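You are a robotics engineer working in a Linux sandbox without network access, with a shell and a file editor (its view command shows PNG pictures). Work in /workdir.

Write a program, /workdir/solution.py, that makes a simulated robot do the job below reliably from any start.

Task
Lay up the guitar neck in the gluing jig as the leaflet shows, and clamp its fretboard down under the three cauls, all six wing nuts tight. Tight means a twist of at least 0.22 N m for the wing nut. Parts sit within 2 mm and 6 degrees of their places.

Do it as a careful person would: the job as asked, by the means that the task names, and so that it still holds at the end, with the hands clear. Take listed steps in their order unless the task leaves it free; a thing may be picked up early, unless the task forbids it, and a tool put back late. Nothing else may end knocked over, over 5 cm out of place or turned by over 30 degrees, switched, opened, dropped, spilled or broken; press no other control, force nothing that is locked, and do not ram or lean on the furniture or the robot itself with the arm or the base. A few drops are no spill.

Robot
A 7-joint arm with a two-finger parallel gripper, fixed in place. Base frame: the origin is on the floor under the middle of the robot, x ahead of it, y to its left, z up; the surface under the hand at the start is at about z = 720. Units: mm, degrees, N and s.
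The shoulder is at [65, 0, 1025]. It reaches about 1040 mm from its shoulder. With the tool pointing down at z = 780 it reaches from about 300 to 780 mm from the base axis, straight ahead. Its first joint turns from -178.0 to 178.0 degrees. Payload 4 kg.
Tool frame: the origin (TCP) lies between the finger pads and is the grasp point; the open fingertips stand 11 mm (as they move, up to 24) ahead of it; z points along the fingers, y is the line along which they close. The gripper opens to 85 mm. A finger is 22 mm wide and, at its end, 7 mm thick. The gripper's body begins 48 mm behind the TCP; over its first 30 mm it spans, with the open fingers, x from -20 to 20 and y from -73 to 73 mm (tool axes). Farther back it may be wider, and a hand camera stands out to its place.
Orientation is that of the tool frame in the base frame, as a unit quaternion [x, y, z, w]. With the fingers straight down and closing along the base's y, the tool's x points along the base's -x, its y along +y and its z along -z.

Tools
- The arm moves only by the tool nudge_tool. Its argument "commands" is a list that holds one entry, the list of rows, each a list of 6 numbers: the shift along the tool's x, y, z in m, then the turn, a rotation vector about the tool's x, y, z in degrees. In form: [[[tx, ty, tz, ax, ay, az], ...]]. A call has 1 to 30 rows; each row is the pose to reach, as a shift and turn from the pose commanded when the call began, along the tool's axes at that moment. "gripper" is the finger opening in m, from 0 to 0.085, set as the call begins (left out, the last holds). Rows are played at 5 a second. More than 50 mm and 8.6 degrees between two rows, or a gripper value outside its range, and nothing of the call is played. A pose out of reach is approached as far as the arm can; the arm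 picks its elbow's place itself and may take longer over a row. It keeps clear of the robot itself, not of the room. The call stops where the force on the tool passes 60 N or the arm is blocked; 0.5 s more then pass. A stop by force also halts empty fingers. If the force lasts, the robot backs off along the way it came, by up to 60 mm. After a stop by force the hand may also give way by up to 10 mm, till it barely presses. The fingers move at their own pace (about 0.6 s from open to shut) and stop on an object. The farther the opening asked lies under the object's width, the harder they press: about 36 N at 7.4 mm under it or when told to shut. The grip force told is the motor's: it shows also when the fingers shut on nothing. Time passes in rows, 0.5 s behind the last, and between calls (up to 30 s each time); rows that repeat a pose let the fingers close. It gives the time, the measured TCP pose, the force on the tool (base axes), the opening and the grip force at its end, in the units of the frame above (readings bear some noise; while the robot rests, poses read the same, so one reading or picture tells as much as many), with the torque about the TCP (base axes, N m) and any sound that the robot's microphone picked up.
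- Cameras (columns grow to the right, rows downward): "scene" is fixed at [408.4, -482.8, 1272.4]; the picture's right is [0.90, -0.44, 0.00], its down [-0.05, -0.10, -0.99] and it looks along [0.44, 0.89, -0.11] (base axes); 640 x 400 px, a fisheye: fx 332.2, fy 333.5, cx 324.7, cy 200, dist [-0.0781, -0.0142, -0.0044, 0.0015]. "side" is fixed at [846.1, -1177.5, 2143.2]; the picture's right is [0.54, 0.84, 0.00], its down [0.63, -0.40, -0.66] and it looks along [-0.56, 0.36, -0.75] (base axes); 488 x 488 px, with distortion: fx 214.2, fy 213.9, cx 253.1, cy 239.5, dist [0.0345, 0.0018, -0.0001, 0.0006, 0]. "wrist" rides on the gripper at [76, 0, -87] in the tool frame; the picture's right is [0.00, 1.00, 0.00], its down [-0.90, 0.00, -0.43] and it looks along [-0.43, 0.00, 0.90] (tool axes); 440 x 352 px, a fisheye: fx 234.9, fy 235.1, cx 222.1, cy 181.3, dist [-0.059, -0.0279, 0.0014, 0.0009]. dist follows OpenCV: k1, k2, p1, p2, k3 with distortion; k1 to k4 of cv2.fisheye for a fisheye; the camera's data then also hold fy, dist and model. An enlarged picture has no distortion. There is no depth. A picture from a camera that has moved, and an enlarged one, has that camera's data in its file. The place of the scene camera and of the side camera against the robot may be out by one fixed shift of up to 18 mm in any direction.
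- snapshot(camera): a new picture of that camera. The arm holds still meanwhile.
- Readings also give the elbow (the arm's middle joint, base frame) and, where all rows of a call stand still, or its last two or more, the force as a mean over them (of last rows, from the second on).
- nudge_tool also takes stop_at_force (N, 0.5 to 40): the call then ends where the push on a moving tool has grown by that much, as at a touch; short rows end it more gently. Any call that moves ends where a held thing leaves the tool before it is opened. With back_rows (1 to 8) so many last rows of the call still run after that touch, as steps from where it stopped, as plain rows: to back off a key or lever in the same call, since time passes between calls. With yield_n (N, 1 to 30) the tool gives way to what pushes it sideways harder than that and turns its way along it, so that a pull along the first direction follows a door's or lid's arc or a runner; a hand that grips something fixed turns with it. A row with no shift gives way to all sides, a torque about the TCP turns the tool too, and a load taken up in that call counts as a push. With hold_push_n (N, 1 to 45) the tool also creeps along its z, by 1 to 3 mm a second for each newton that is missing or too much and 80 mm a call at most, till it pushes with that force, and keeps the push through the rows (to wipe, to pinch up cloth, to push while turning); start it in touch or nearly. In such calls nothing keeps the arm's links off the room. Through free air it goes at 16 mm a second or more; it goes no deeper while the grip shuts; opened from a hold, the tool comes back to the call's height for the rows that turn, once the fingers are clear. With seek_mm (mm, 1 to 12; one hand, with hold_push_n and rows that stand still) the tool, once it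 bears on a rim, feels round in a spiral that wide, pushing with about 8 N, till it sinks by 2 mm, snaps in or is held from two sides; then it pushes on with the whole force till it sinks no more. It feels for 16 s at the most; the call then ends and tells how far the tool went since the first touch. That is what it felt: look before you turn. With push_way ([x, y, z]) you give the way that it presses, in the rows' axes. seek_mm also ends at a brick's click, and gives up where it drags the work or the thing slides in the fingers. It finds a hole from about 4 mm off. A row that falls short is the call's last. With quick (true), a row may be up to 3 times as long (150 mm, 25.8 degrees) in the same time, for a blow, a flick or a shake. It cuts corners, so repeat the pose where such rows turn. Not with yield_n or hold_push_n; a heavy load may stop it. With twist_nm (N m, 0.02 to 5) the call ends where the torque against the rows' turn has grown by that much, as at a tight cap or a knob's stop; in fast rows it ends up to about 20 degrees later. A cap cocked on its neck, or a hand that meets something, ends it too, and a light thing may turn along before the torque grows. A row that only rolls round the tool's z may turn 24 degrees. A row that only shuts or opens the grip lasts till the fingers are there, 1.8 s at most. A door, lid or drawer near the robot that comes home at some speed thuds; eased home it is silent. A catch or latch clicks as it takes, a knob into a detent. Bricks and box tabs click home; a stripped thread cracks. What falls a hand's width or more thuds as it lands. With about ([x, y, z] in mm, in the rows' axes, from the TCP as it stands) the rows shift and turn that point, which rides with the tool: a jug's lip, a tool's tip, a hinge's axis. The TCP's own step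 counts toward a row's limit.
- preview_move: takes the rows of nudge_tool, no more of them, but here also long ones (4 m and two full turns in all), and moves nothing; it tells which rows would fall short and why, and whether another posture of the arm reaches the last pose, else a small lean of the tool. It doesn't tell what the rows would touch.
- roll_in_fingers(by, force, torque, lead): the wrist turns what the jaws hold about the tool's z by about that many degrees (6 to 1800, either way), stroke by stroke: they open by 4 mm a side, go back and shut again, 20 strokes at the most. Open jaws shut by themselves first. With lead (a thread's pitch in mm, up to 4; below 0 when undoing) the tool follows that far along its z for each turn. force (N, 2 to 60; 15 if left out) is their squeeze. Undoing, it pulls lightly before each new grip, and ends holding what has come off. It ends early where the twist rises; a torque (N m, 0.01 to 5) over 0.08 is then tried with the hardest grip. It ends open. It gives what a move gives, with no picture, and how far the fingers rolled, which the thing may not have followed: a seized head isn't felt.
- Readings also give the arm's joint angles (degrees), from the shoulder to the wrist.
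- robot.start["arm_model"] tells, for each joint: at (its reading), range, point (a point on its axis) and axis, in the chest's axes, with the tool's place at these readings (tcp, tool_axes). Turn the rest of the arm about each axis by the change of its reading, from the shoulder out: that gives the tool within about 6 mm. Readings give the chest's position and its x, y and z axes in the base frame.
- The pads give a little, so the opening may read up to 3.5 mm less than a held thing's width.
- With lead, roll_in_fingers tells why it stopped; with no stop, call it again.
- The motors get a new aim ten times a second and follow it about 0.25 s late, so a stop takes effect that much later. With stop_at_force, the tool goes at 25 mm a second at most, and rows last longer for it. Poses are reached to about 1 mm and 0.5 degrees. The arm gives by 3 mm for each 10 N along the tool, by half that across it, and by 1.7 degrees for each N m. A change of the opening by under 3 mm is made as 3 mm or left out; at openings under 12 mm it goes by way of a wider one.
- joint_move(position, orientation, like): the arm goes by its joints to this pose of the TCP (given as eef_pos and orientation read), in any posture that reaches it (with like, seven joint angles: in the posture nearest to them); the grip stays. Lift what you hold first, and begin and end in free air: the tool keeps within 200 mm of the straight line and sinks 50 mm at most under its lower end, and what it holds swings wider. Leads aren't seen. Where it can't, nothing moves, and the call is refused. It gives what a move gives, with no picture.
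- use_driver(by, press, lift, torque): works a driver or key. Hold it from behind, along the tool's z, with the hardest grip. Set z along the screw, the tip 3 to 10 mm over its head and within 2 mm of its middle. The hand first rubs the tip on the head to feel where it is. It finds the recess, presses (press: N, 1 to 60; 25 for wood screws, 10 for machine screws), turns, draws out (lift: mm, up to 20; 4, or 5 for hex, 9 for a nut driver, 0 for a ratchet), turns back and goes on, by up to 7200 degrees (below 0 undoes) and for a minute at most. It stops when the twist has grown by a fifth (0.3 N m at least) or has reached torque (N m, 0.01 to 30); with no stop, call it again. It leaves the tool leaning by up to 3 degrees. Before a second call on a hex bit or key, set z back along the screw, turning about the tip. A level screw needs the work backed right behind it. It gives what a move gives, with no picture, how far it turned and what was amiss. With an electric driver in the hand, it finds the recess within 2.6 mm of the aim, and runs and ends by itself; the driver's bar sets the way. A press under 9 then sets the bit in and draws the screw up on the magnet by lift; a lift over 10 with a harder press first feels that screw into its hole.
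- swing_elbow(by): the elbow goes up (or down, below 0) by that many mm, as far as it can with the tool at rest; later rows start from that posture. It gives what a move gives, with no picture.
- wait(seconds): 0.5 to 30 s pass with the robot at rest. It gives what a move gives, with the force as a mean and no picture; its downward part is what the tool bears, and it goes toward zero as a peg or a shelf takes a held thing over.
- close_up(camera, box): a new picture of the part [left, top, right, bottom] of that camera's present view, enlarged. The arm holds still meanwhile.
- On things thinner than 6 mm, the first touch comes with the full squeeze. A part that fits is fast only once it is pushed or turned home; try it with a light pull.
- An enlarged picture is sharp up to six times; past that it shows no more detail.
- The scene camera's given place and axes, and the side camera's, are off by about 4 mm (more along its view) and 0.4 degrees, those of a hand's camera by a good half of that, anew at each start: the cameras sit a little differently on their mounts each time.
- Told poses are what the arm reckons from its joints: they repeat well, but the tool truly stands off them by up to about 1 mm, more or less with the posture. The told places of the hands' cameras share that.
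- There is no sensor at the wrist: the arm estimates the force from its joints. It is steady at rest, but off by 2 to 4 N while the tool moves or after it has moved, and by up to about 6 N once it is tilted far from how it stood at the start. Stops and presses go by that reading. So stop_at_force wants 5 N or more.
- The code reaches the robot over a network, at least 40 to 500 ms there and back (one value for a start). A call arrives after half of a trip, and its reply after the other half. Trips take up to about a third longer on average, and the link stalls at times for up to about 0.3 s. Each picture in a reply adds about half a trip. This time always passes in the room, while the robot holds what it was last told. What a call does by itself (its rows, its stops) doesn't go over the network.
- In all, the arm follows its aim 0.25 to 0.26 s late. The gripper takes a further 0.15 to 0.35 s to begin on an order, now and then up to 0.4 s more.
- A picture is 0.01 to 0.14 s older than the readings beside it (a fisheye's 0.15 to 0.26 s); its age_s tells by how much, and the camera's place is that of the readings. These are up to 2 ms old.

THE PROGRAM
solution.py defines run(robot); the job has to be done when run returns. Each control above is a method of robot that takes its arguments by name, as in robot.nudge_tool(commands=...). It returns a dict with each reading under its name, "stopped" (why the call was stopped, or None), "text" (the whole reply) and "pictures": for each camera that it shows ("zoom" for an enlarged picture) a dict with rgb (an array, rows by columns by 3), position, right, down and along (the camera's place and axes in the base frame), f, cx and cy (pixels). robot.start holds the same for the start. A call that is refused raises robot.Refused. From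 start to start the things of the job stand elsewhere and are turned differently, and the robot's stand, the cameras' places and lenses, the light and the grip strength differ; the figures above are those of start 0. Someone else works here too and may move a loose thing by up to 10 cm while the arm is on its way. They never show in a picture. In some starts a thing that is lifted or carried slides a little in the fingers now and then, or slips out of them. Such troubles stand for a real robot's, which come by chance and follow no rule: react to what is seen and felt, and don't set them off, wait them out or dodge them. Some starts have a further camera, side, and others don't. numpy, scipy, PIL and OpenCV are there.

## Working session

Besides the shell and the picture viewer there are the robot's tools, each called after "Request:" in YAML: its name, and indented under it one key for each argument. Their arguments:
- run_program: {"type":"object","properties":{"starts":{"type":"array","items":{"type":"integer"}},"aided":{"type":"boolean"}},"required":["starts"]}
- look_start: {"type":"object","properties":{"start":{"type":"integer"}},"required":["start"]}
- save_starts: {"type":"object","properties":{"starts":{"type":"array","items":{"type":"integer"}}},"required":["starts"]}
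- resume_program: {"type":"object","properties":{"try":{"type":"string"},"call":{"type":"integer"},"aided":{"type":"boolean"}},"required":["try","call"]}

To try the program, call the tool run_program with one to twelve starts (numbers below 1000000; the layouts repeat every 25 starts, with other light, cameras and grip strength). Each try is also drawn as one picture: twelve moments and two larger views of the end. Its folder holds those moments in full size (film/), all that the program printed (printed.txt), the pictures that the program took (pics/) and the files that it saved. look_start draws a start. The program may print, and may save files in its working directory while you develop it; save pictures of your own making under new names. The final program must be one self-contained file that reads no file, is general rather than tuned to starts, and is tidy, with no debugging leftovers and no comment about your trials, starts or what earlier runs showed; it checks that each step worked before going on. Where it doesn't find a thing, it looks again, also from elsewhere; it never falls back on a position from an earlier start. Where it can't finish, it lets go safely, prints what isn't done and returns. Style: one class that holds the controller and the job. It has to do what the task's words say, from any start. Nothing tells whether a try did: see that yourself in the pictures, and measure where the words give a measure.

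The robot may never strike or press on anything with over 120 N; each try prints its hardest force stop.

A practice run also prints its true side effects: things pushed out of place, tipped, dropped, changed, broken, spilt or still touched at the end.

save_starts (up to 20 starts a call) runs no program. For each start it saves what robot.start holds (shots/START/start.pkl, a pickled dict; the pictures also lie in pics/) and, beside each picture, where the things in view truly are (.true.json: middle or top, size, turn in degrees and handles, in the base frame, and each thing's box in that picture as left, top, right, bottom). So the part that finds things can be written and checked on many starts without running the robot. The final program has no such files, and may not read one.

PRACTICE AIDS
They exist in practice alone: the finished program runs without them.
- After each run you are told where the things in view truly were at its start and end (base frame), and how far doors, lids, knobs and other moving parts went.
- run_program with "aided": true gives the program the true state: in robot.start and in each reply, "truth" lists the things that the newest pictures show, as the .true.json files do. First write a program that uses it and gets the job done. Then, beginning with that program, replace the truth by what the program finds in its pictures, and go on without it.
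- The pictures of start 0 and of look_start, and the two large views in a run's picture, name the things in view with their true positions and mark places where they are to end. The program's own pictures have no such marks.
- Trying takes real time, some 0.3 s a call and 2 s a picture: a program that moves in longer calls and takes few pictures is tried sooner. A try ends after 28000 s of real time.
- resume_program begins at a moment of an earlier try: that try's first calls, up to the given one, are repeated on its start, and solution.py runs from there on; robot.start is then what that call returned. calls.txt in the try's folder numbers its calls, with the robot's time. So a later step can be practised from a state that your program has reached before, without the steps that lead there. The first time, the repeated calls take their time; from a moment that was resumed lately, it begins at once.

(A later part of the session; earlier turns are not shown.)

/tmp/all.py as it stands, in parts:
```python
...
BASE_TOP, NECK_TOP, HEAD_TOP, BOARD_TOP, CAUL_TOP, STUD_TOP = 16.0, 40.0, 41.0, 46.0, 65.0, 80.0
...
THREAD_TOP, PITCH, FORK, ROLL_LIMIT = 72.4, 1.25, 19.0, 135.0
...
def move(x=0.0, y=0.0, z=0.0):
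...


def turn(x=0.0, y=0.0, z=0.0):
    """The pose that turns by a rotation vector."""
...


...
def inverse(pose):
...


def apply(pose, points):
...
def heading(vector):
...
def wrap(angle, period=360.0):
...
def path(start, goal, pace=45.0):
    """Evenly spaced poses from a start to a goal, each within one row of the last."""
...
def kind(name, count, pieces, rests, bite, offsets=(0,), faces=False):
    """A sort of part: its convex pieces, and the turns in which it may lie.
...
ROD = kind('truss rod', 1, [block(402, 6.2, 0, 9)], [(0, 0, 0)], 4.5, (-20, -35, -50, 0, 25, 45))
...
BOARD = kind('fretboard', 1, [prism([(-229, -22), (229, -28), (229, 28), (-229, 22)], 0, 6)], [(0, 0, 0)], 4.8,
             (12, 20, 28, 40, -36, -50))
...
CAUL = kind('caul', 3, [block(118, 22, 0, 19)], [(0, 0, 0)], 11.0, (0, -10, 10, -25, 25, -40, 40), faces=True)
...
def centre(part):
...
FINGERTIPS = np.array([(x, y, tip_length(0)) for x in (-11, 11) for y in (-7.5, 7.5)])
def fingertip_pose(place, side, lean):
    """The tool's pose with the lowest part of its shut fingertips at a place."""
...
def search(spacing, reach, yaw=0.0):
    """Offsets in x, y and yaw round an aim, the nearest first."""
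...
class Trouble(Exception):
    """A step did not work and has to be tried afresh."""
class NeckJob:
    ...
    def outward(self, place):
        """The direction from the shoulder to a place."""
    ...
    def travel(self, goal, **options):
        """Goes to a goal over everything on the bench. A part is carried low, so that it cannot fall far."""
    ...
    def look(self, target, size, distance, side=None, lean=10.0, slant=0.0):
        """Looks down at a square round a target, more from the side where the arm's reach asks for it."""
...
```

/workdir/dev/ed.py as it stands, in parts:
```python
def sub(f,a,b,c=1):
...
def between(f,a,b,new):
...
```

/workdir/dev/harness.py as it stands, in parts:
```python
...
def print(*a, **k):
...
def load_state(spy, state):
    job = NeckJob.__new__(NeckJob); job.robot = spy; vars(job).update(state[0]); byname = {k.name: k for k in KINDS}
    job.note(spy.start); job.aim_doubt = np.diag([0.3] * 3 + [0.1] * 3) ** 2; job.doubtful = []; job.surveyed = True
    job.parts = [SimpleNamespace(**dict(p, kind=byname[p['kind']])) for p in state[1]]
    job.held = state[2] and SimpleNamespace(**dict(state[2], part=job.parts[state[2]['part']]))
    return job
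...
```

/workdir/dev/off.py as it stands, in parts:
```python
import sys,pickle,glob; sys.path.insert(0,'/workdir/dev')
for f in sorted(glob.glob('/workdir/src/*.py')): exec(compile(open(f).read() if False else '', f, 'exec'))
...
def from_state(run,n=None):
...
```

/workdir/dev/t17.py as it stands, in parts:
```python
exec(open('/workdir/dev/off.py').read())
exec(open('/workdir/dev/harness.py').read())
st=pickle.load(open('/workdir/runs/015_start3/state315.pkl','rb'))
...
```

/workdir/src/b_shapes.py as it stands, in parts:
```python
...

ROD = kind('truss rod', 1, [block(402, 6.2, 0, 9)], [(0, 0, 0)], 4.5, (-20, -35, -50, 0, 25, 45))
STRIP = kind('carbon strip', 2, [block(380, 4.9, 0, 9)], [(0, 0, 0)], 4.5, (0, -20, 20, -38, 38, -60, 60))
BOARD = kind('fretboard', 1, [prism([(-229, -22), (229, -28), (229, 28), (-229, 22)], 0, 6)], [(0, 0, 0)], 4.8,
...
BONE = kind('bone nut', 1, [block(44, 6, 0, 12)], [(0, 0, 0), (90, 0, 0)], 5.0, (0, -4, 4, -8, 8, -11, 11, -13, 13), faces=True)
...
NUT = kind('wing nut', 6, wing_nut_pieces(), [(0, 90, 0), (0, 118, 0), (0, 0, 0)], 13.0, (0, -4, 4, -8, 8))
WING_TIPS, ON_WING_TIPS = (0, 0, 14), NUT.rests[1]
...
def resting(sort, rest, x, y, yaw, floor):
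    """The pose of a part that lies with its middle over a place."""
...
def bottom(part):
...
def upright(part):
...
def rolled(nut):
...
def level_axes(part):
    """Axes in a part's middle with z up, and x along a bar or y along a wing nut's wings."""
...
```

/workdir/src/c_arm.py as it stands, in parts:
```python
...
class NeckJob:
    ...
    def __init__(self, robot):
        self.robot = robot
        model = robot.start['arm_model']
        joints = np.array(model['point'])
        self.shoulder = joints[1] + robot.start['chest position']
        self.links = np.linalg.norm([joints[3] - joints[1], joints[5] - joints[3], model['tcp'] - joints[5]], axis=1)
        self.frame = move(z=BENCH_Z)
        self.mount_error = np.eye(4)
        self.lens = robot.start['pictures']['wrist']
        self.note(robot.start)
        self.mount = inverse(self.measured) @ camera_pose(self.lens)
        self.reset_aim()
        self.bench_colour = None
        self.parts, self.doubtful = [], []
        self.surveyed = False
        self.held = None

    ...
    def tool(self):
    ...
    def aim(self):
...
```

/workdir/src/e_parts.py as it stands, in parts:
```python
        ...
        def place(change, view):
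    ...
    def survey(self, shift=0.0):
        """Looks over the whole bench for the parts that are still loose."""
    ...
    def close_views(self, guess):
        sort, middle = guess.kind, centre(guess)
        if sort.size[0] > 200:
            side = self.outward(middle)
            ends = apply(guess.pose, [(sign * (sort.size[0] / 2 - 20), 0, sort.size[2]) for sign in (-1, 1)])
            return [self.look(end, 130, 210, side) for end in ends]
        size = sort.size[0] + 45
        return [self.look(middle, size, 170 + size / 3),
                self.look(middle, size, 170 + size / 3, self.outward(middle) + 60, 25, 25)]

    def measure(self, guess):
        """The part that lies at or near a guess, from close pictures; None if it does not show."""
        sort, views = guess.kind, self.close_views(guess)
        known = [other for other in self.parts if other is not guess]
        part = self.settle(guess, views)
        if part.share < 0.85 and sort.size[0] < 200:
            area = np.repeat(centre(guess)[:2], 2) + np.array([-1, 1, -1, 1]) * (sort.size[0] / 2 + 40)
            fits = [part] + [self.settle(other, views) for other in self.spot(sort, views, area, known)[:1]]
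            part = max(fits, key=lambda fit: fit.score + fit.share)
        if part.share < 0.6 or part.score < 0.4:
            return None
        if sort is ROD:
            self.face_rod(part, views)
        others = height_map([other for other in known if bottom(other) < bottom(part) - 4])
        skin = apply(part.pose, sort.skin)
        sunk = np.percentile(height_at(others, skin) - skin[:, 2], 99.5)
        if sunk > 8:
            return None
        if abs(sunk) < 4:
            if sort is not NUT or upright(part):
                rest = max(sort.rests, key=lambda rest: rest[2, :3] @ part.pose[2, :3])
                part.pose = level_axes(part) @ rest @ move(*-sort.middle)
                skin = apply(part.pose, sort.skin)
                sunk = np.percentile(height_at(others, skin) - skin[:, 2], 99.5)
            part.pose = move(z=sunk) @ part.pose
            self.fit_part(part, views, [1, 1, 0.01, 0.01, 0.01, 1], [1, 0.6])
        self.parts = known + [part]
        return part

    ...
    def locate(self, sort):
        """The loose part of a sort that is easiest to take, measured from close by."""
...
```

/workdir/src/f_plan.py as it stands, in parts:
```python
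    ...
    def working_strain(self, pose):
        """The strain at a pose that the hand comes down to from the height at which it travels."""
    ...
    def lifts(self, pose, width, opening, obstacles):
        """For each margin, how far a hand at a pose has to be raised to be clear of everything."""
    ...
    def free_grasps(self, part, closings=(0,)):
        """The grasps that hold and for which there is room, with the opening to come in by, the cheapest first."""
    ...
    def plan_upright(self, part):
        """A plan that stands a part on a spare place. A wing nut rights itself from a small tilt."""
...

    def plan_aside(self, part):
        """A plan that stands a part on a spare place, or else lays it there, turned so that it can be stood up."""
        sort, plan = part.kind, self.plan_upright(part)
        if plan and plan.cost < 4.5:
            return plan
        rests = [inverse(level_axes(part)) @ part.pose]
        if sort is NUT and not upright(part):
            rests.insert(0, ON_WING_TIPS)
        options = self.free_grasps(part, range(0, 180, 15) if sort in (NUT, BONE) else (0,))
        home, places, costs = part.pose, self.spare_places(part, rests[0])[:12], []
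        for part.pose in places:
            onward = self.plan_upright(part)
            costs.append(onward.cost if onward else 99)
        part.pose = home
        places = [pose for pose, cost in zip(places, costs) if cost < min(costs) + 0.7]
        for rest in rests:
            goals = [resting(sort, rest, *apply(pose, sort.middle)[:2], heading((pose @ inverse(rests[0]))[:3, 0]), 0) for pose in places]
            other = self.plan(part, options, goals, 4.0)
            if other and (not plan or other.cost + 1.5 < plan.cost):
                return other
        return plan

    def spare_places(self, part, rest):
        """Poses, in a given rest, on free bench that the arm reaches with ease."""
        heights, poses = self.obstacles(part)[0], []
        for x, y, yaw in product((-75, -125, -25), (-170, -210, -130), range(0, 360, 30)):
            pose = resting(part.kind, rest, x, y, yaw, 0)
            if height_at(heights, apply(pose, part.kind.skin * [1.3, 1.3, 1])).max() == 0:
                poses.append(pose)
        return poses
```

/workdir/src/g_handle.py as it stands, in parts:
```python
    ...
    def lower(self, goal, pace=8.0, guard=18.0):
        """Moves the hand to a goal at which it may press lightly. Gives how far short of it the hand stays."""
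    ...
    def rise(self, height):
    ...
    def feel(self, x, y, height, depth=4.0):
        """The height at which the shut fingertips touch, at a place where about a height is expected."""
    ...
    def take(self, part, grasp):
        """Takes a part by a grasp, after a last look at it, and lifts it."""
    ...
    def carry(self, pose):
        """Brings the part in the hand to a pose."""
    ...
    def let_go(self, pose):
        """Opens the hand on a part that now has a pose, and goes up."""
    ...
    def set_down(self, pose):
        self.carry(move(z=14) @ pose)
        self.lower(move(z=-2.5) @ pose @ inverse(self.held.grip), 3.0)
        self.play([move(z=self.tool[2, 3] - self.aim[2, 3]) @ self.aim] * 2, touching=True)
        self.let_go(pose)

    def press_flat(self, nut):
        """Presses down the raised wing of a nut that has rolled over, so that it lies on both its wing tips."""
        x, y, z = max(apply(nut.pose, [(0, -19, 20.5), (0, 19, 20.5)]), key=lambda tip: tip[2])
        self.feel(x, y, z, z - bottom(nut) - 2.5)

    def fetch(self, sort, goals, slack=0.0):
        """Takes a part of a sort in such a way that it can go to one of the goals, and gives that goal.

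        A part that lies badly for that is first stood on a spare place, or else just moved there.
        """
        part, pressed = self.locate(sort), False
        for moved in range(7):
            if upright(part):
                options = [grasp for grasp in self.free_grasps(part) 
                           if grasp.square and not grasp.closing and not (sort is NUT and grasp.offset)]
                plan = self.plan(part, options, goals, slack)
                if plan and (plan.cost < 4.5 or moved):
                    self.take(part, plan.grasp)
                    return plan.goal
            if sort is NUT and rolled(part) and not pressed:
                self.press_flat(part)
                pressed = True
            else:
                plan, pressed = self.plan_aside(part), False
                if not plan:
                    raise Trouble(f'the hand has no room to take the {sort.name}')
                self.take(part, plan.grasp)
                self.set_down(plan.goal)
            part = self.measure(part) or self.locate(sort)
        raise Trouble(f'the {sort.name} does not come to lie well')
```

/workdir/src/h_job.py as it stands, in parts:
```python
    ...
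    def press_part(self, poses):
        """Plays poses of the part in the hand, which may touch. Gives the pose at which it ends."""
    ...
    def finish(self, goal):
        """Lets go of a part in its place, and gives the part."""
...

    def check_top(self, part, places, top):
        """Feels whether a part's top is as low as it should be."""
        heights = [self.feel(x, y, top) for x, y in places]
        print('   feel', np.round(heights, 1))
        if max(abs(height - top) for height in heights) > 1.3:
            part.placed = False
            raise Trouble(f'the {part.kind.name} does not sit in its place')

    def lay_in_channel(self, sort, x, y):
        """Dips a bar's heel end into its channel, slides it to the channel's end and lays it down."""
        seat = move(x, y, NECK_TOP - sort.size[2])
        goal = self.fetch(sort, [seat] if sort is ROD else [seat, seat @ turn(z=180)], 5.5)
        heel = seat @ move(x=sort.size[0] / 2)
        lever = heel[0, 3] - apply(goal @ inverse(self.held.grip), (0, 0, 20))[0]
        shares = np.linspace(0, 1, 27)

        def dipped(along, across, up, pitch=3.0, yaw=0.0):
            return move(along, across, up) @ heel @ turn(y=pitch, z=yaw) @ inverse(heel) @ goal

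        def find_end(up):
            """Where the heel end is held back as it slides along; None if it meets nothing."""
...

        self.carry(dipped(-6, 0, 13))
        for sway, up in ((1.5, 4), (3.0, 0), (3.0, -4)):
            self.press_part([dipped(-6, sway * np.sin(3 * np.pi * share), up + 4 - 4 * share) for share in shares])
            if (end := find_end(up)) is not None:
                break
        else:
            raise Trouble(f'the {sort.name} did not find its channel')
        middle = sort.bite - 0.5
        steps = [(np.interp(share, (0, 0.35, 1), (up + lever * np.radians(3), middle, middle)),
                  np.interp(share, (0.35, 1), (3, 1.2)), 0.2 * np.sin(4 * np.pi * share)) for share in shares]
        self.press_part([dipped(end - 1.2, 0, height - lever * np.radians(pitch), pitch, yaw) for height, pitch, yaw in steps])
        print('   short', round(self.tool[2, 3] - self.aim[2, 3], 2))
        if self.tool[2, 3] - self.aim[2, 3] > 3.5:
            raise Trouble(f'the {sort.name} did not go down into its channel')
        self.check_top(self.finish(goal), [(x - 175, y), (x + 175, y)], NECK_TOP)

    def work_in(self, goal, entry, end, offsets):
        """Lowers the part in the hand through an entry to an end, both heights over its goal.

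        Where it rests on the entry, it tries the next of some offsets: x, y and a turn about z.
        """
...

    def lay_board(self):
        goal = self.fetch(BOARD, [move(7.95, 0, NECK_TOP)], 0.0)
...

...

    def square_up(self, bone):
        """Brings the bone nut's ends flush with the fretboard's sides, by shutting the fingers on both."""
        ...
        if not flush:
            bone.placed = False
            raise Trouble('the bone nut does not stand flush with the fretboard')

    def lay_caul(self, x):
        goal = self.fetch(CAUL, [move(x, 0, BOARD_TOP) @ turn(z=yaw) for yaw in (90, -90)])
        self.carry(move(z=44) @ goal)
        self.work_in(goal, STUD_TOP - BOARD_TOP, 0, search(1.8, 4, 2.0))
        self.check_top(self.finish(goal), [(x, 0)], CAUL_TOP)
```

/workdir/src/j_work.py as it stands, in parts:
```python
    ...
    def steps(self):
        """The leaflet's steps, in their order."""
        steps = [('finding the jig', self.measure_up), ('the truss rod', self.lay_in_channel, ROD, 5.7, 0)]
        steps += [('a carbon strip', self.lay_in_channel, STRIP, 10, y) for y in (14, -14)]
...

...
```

```bash
cd /workdir/dev; cp -r ../src /tmp/src_026; cat > /tmp/e1.py <<'EOF'
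import sys; sys.path.insert(0,'/workdir/dev')
from ed import *
between('g_handle.py','    def press_flat','    def fetch','''    def press_flat(self, nut):
        """Presses down both wings of a nut that has rolled over, till it lies on their tips. Tells whether there was room."""
        obstacles, along = self.obstacles(nut), heading(nut.pose[:3, 1])
        for lean, side in product((0, 20, -20, 30, -30), (90, -90)):
            x, y, _ = apply(nut.pose, (0, 0, 16 if lean else 25))
            pose = fingertip_pose((x, y, bottom(nut) + 2.5), along + side, lean)
            if self.working_strain(pose) <= 1 and not self.lifts(pose, FORK, FORK, obstacles)[2]:
                self.travel(move(z=30) @ pose, gripper=FORK / 1000)
                self.lower(pose, 4.0)
                self.rise(25)
                return True
        return False

''')
between('g_handle.py','        part, pressed = self.locate','        raise Trouble(f\'the {sort.name} does not come','''        part, pressed = self.locate(sort), False
        for moved in range(7):
            if upright(part):
                options = [grasp for grasp in self.free_grasps(part)
                           if grasp.square and not grasp.closing and not (sort is NUT and grasp.offset)]
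                plan = self.plan(part, options, goals, slack)
                if plan and (plan.cost < 4.5 or moved):
                    self.take(part, plan.grasp)
                    return plan.goal
            pressed = sort is NUT and rolled(part) and not pressed and self.press_flat(part)
            if not pressed:
                plan = self.plan_aside(part, 4.5 + moved)
                if not plan:
                    raise Trouble(f'the hand has no room to take the {sort.name}')
                self.take(part, plan.grasp)
                self.set_down(plan.goal)
            part = self.measure(part) or self.locate(sort)
''')
sub('g_handle.py','self.carry(move(z=14) @ pose)','self.carry(move(z=20) @ pose)')
between('f_plan.py','    def plan_aside','    def spare_places','''    def plan_aside(self, part, limit):
        """A plan that stands a part on a spare place. Where that costs more than a limit, it is only laid there."""
        sort, plan = part.kind, self.plan_upright(part)
        if plan and plan.cost < limit:
            return plan
        options = self.free_grasps(part, range(0, 180, 15) if sort in (NUT, BONE) else (0,))
        as_it_lies = inverse(level_axes(part)) @ part.pose
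        rest = ON_WING_TIPS if sort is NUT and not upright(part) else as_it_lies
        home, places, costs = part.pose, self.spare_places(part, rest)[:24], []
        for part.pose in places:
            onward = self.plan_upright(part)
            costs.append(onward.cost if onward else 99)
        part.pose = home
        places = [pose for pose, cost in zip(places, costs) if cost < min(costs) + 0.7]
        shifted = [resting(sort, as_it_lies, *apply(pose, sort.middle)[:2], heading((pose @ inverse(rest))[:3, 0]), 0) for pose in places]
        for grasps, goals in (([grasp for grasp in options if grasp.square], places), (options, shifted)):
            other = self.plan(part, grasps, goals, 4.0)
            if other and (not plan or other.cost + 1.5 < plan.cost):
                return other
        return plan or self.plan(part, options, self.spare_places(part, as_it_lies), 4.0)

''')
sub('b_shapes.py',"[(0, 0, 0)], 4.5, (-20","[(0, 0, 0)], 6.0, (-20")
sub('b_shapes.py',"[(0, 0, 0)], 4.5, (0, -20","[(0, 0, 0)], 6.0, (0, -20")
sub('e_parts.py','''            side = self.outward(middle)
            ends = apply(guess.pose, [(sign * (sort.size[0] / 2 - 20), 0, sort.size[2]) for sign in (-1, 1)])
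            return [self.look(end, 130, 210, side) for end in ends]
''','''            side = self.outward(middle)
            across = side + wrap(heading(guess.pose[:3, 1]) - side, 180)
            ends = apply(guess.pose, [(sign * (sort.size[0] / 2 - 20), 0, sort.size[2]) for sign in (-1, 1)])
            return [self.look(end, 130, 210, across, 10 + slant, slant) for end in ends for slant in (0, 22)]
''')
EOF
python3 /tmp/e1.py; grep -n "look(" ../src/*.py | cut -c1-170
```

```text
../src/c_arm.py:217:    def look(self, target, size, distance, side=None, lean=10.0, slant=0.0):
../src/d_jig.py:65:        self.align_jig([self.look((x, -10, 10), 310, 330, side=90) for x in (-150, 150)])
../src/d_jig.py:69:            views.append(self.look((x, 0, NECK_TOP), 130, distance, side, lean))
../src/e_parts.py:153:        views = [self.look((x, y, 10), 310, 330, side=90) for x, y in places]
../src/e_parts.py:170:            return [self.look(end, 130, 210, across, 10 + slant, slant) for end in ends for slant in (0, 22)]
../src/e_parts.py:172:        return [self.look(middle, size, 170 + size / 3),
../src/e_parts.py:173:                self.look(middle, size, 170 + size / 3, self.outward(middle) + 60, 25, 25)]
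```

```bash
cd /workdir/dev; cat > /tmp/e2.py <<'EOF'
import sys; sys.path.insert(0,'/workdir/dev')
from ed import *
between('h_job.py','    def check_top','        heel = seat','''    def left_at(self, sort, goal):
        """The part that an earlier try has left at a goal, unless it was felt to sit badly there."""
        if not self.surveyed:
            self.survey()
        for part in self.parts if not self.misfit else ():
            along, across, _ = abs(apply(inverse(goal), centre(part)) - sort.middle)
            askew = abs(wrap(heading((inverse(goal) @ part.pose)[:3, 0]), 180))
            if part.kind is sort and along < sort.size[0] / 30 + 4 and across < 5 and askew < 12:
                part.pose, part.placed = goal, True
                return part
        return None

    def reject(self, part):
        part.placed, self.misfit = False, True
        raise Trouble(f'the {part.kind.name} does not sit in its place')

    def check_top(self, part, places, top):
        """Feels whether a part's top is as low as it should be."""
        heights = [self.feel(x, y, top) for x, y in places]
        print('   feel', np.round(heights, 1))
        if max(abs(height - top) for height in heights) > 1.3:
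            self.reject(part)

    def lay_bar(self, sort, x, y):
        seat = move(x, y, NECK_TOP - sort.size[2])
        bar = self.left_at(sort, seat) or self.dip_into_channel(sort, seat)
        self.check_top(bar, [(x - 175, y), (x + 175, y)], NECK_TOP)

    def dip_into_channel(self, sort, seat):
        """Dips a bar's heel end into its channel, slides it to the channel's end and lays it down."""
        goal = self.fetch(sort, [seat] if sort is ROD else [seat, seat @ turn(z=180)], sort.bite + 1)
''')
between('h_job.py','        middle = sort.bite','    def work_in','''        bite = sort.size[2] - apply(inverse(self.held.grip), FINGERTIPS)[:, 2].min()
        last = np.degrees((bite + 0.3 - (up - 1)) / lever)
        self.press_part([dipped(end - 1.2, 0, up - min(3 * share, 1), 3 + (last - 3) * share, 0.2 * np.sin(4 * np.pi * share))
                         for share in shares])
        print('   short', round(self.tool[2, 3] - self.aim[2, 3], 2), 'bite', round(bite, 1), 'pitch', round(last, 1))
        if self.tool[2, 3] - self.aim[2, 3] > 2.2:
            raise Trouble(f'the {sort.name} did not go down into its channel')
        return self.finish(goal)

''')
between('h_job.py','    def lay_board','    def square_up','''    def put_in(self, sort, goals, entry, end, offsets):
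        """Fetches a part and works it into its place, at any of some goals, unless it is there already."""
        part = self.left_at(sort, goals[0])
        if not part:
            goal = self.fetch(sort, goals, 2.5 * end)
            self.carry(move(z=entry + 9) @ goal)
            self.work_in(goal, entry, end, offsets)
            part = self.finish(goal)
        return part

    def lay_board(self):
        board = self.put_in(BOARD, [move(7.95, 0, NECK_TOP)], 4, 0, search(1.1, 2.4, 0.3))
        self.check_top(board, [(-195, 0), (210, 0)], BOARD_TOP)

    def stand_bone(self):
        goals = [move(-224.8, 0, 36.5) @ turn(z=yaw) for yaw in (90, -90)]
        bone = self.put_in(BONE, goals, 9.5, 2, [(x, 0, 0) for x in (0, -0.7, 0.7, -1.4, 1.4, -2.1, 2.1)])
        self.square_up(bone)
        self.check_top(bone, [(-227, 0)], 48.7)

''')
sub('h_job.py','''            bone.placed = False
            raise Trouble('the bone nut does not stand flush with the fretboard')
''','''            self.reject(bone)
''')
between('h_job.py','    def lay_caul',None,'''    def lay_caul(self, x):
        goals = [move(x, 0, BOARD_TOP) @ turn(z=yaw) for yaw in (90, -90)]
        caul = self.put_in(CAUL, goals, STUD_TOP - BOARD_TOP, 0, search(1.8, 4, 2.0))
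        self.check_top(caul, [(x, 0)], CAUL_TOP)

''')
sub('j_work.py','self.lay_in_channel','self.lay_bar',5)
sub('c_arm.py','        self.surveyed = False\n','        self.surveyed, self.misfit = False, False\n')
sub('g_handle.py','''        self.rise(25)

    def carry''','''        self.misfit = False
        self.rise(25)

    def carry''')
sub('e_parts.py','if sunk > 8:','if sunk > 11:')
sub('/workdir/dev/harness.py','job.surveyed = True','job.surveyed = True; job.misfit = False')
EOF
python3 /tmp/e2.py; cd ..; dev/build.sh exp_a; sed -n 1,200p src/h_job.py | head -90
```

```text
1685 solution.py
    # ------------------------------------------------------------------ the steps of the job

    def press_part(self, poses):
        """Plays poses of the part in the hand, which may touch. Gives the pose at which it ends."""
        if self.run_rows([pose @ inverse(self.held.grip) for pose in poses + poses[-1:]], touching=True, stop_at_force=25):
            raise Trouble(f'the {self.held.part.kind.name} met something')
        return self.tool @ self.held.grip

    def finish(self, goal):
        """Lets go of a part in its place, and gives the part."""
        part = self.held.part
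        part.placed = True
        self.let_go(goal)
        return part

    def left_at(self, sort, goal):
        """The part that an earlier try has left at a goal, unless it was felt to sit badly there."""
        if not self.surveyed:
            self.survey()
        for part in self.parts if not self.misfit else ():
            along, across, _ = abs(apply(inverse(goal), centre(part)) - sort.middle)
            askew = abs(wrap(heading((inverse(goal) @ part.pose)[:3, 0]), 180))
            if part.kind is sort and along < sort.size[0] / 30 + 4 and across < 5 and askew < 12:
                part.pose, part.placed = goal, True
                return part
        return None

    def reject(self, part):
        part.placed, self.misfit = False, True
        raise Trouble(f'the {part.kind.name} does not sit in its place')

    def check_top(self, part, places, top):
        """Feels whether a part's top is as low as it should be."""
        heights = [self.feel(x, y, top) for x, y in places]
        print('   feel', np.round(heights, 1))
        if max(abs(height - top) for height in heights) > 1.3:
            self.reject(part)

    def lay_bar(self, sort, x, y):
        seat = move(x, y, NECK_TOP - sort.size[2])
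        bar = self.left_at(sort, seat) or self.dip_into_channel(sort, seat)
        self.check_top(bar, [(x - 175, y), (x + 175, y)], NECK_TOP)

    def dip_into_channel(self, sort, seat):
        """Dips a bar's heel end into its channel, slides it to the channel's end and lays it down."""
        goal = self.fetch(sort, [seat] if sort is ROD else [seat, seat @ turn(z=180)], sort.bite + 1)
        heel = seat @ move(x=sort.size[0] / 2)
        lever = heel[0, 3] - apply(goal @ inverse(self.held.grip), (0, 0, 20))[0]
        shares = np.linspace(0, 1, 27)

        def dipped(along, across, up, pitch=3.0, yaw=0.0):
            return move(along, across, up) @ heel @ turn(y=pitch, z=yaw) @ inverse(heel) @ goal

        def find_end(up):
            """Where the heel end is held back as it slides along; None if it meets nothing."""
            for along in (4, 8):
                reached = self.press_part([dipped(step, 0, up) for step in np.arange(along - 8, along + 1, 2)])
                end = (reached @ inverse(dipped(0, 0, up)) @ heel)[0, 3] - heel[0, 3]
                print('   along', along, round(end, 2))
                if along - end > 1.5:
                    return end
            self.press_part([dipped(step, 0, up) for step in (4, -1, -6)])
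            return None

        self.carry(dipped(-6, 0, 13))
        for sway, up in ((1.5, 4), (3.0, 0), (3.0, -4)):
            self.press_part([dipped(-6, sway * np.sin(3 * np.pi * share), up + 4 - 4 * share) for share in shares])
            if (end := find_end(up)) is not None:
                break
        else:
            raise Trouble(f'the {sort.name} did not find its channel')
        bite = sort.size[2] - apply(inverse(self.held.grip), FINGERTIPS)[:, 2].min()
        last = np.degrees((bite + 0.3 - (up - 1)) / lever)
        self.press_part([dipped(end - 1.2, 0, up - min(3 * share, 1), 3 + (last - 3) * share, 0.2 * np.sin(4 * np.pi * share))
                         for share in shares])
        print('   short', round(self.tool[2, 3] - self.aim[2, 3], 2), 'bite', round(bite, 1), 'pitch', round(last, 1))
        if self.tool[2, 3] - self.aim[2, 3] > 2.2:
            raise Trouble(f'the {sort.name} did not go down into its channel')
        return self.finish(goal)

    def work_in(self, goal, entry, end, offsets):
        """Lowers the part in the hand through an entry to an end, both heights over its goal.

        Where it rests on the entry, it tries the next of some offsets: x, y and a turn about z.
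        """
        for x, y, yaw in offsets:
            pose = move(x, y) @ goal @ turn(z=yaw)
            height = self.press_part([move(z=up) @ pose for up in (entry + 1.5, entry + 1.5, entry - 1, entry - 3.5)])[2, 3] - goal[2, 3]
            if height > entry - 2: print('   poke', x, y, yaw, round(height, 2))
            if height < entry - 2:
```

```bash
cd /workdir/dev; cat > /tmp/e3.py <<'EOF'
import sys; sys.path.insert(0,'/workdir/dev')
from ed import *
between('h_job.py','    def finish','    def check_top','''    def finish(self, goal):
        """Lets go of a part in its place, and gives the part."""
        part = self.held.part
        part.placed, self.astray = True, False
        self.let_go(goal)
        return part

    def left_at(self, sort, goal):
        """The part that an earlier try has laid at a goal, or that has slipped from the fingers into it."""
        if not self.surveyed:
            self.survey()
        for part in self.parts if self.astray else self.placed:
            along, across, _ = abs(apply(inverse(goal), centre(part)) - sort.middle)
            askew = abs(wrap(heading((inverse(goal) @ part.pose)[:3, 0]), 180))
            if part.kind is sort and along < sort.size[0] / 30 + 4 and across < 5 and askew < 12:
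                part.pose, part.placed, self.astray = goal, True, False
                return part
        return None

    def reject(self, part):
        part.placed = False
        raise Trouble(f'the {part.kind.name} does not sit in its place')

''')
sub('c_arm.py','self.surveyed, self.misfit = False, False','self.surveyed, self.astray = False, False')
sub('g_handle.py','self.misfit = False','self.astray = True')
sub('/workdir/dev/harness.py','job.misfit','job.astray')
EOF
python3 /tmp/e3.py; cd ..; dev/build.sh exp_a; cd dev; cat > t26.py <<'EOF'
from off import *
import time
j=from_state('026_start4'); p=[p for p in j.parts if not p.placed][1]
for pose in (p.pose, resting(NUT,turn(y=90),-376,-77,90,0), resting(NUT,turn(y=90),-560,-200,200,0), resting(NUT,turn(y=90)@turn(z=18),-300,-200,10,0)):
    p.pose=pose; t=time.time(); pl=j.plan_aside(p,4.5)
    q=pl.goal@inverse(p.pose)@pl.grasp.pose
    print(round(time.time()-t),pl.cost,pl.grasp.closing,pl.grasp.square,np.degrees(np.arccos(-pl.grasp.pose[2,2])),np.degrees(np.arccos(-q[2,2])),pl.goal[2,2],apply(pl.goal,NUT.middle))
EOF
python3 t26.py
```

```text
1685 solution.py
8 1.3080955206143106 0 True 20.00000000000001 18.58063170912234 -0.4694715627858909 [ -75.   -170.      6.02]
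8 2.0552346294532207 0 True 10.000000000000012 18.000000000000007 -0.4694715627858909 [ -75.   -210.      6.02]
1 3.884957010916499 0 True 10.000000000000012 50.00000000000001 0.8660254037844387 [-125.   -210.     12.29]
9 1.5526114237002098 90 False 10.000000000000012 10.00000000000005 6.123233995736766e-17 [ -85.   -170.      7.27]
```

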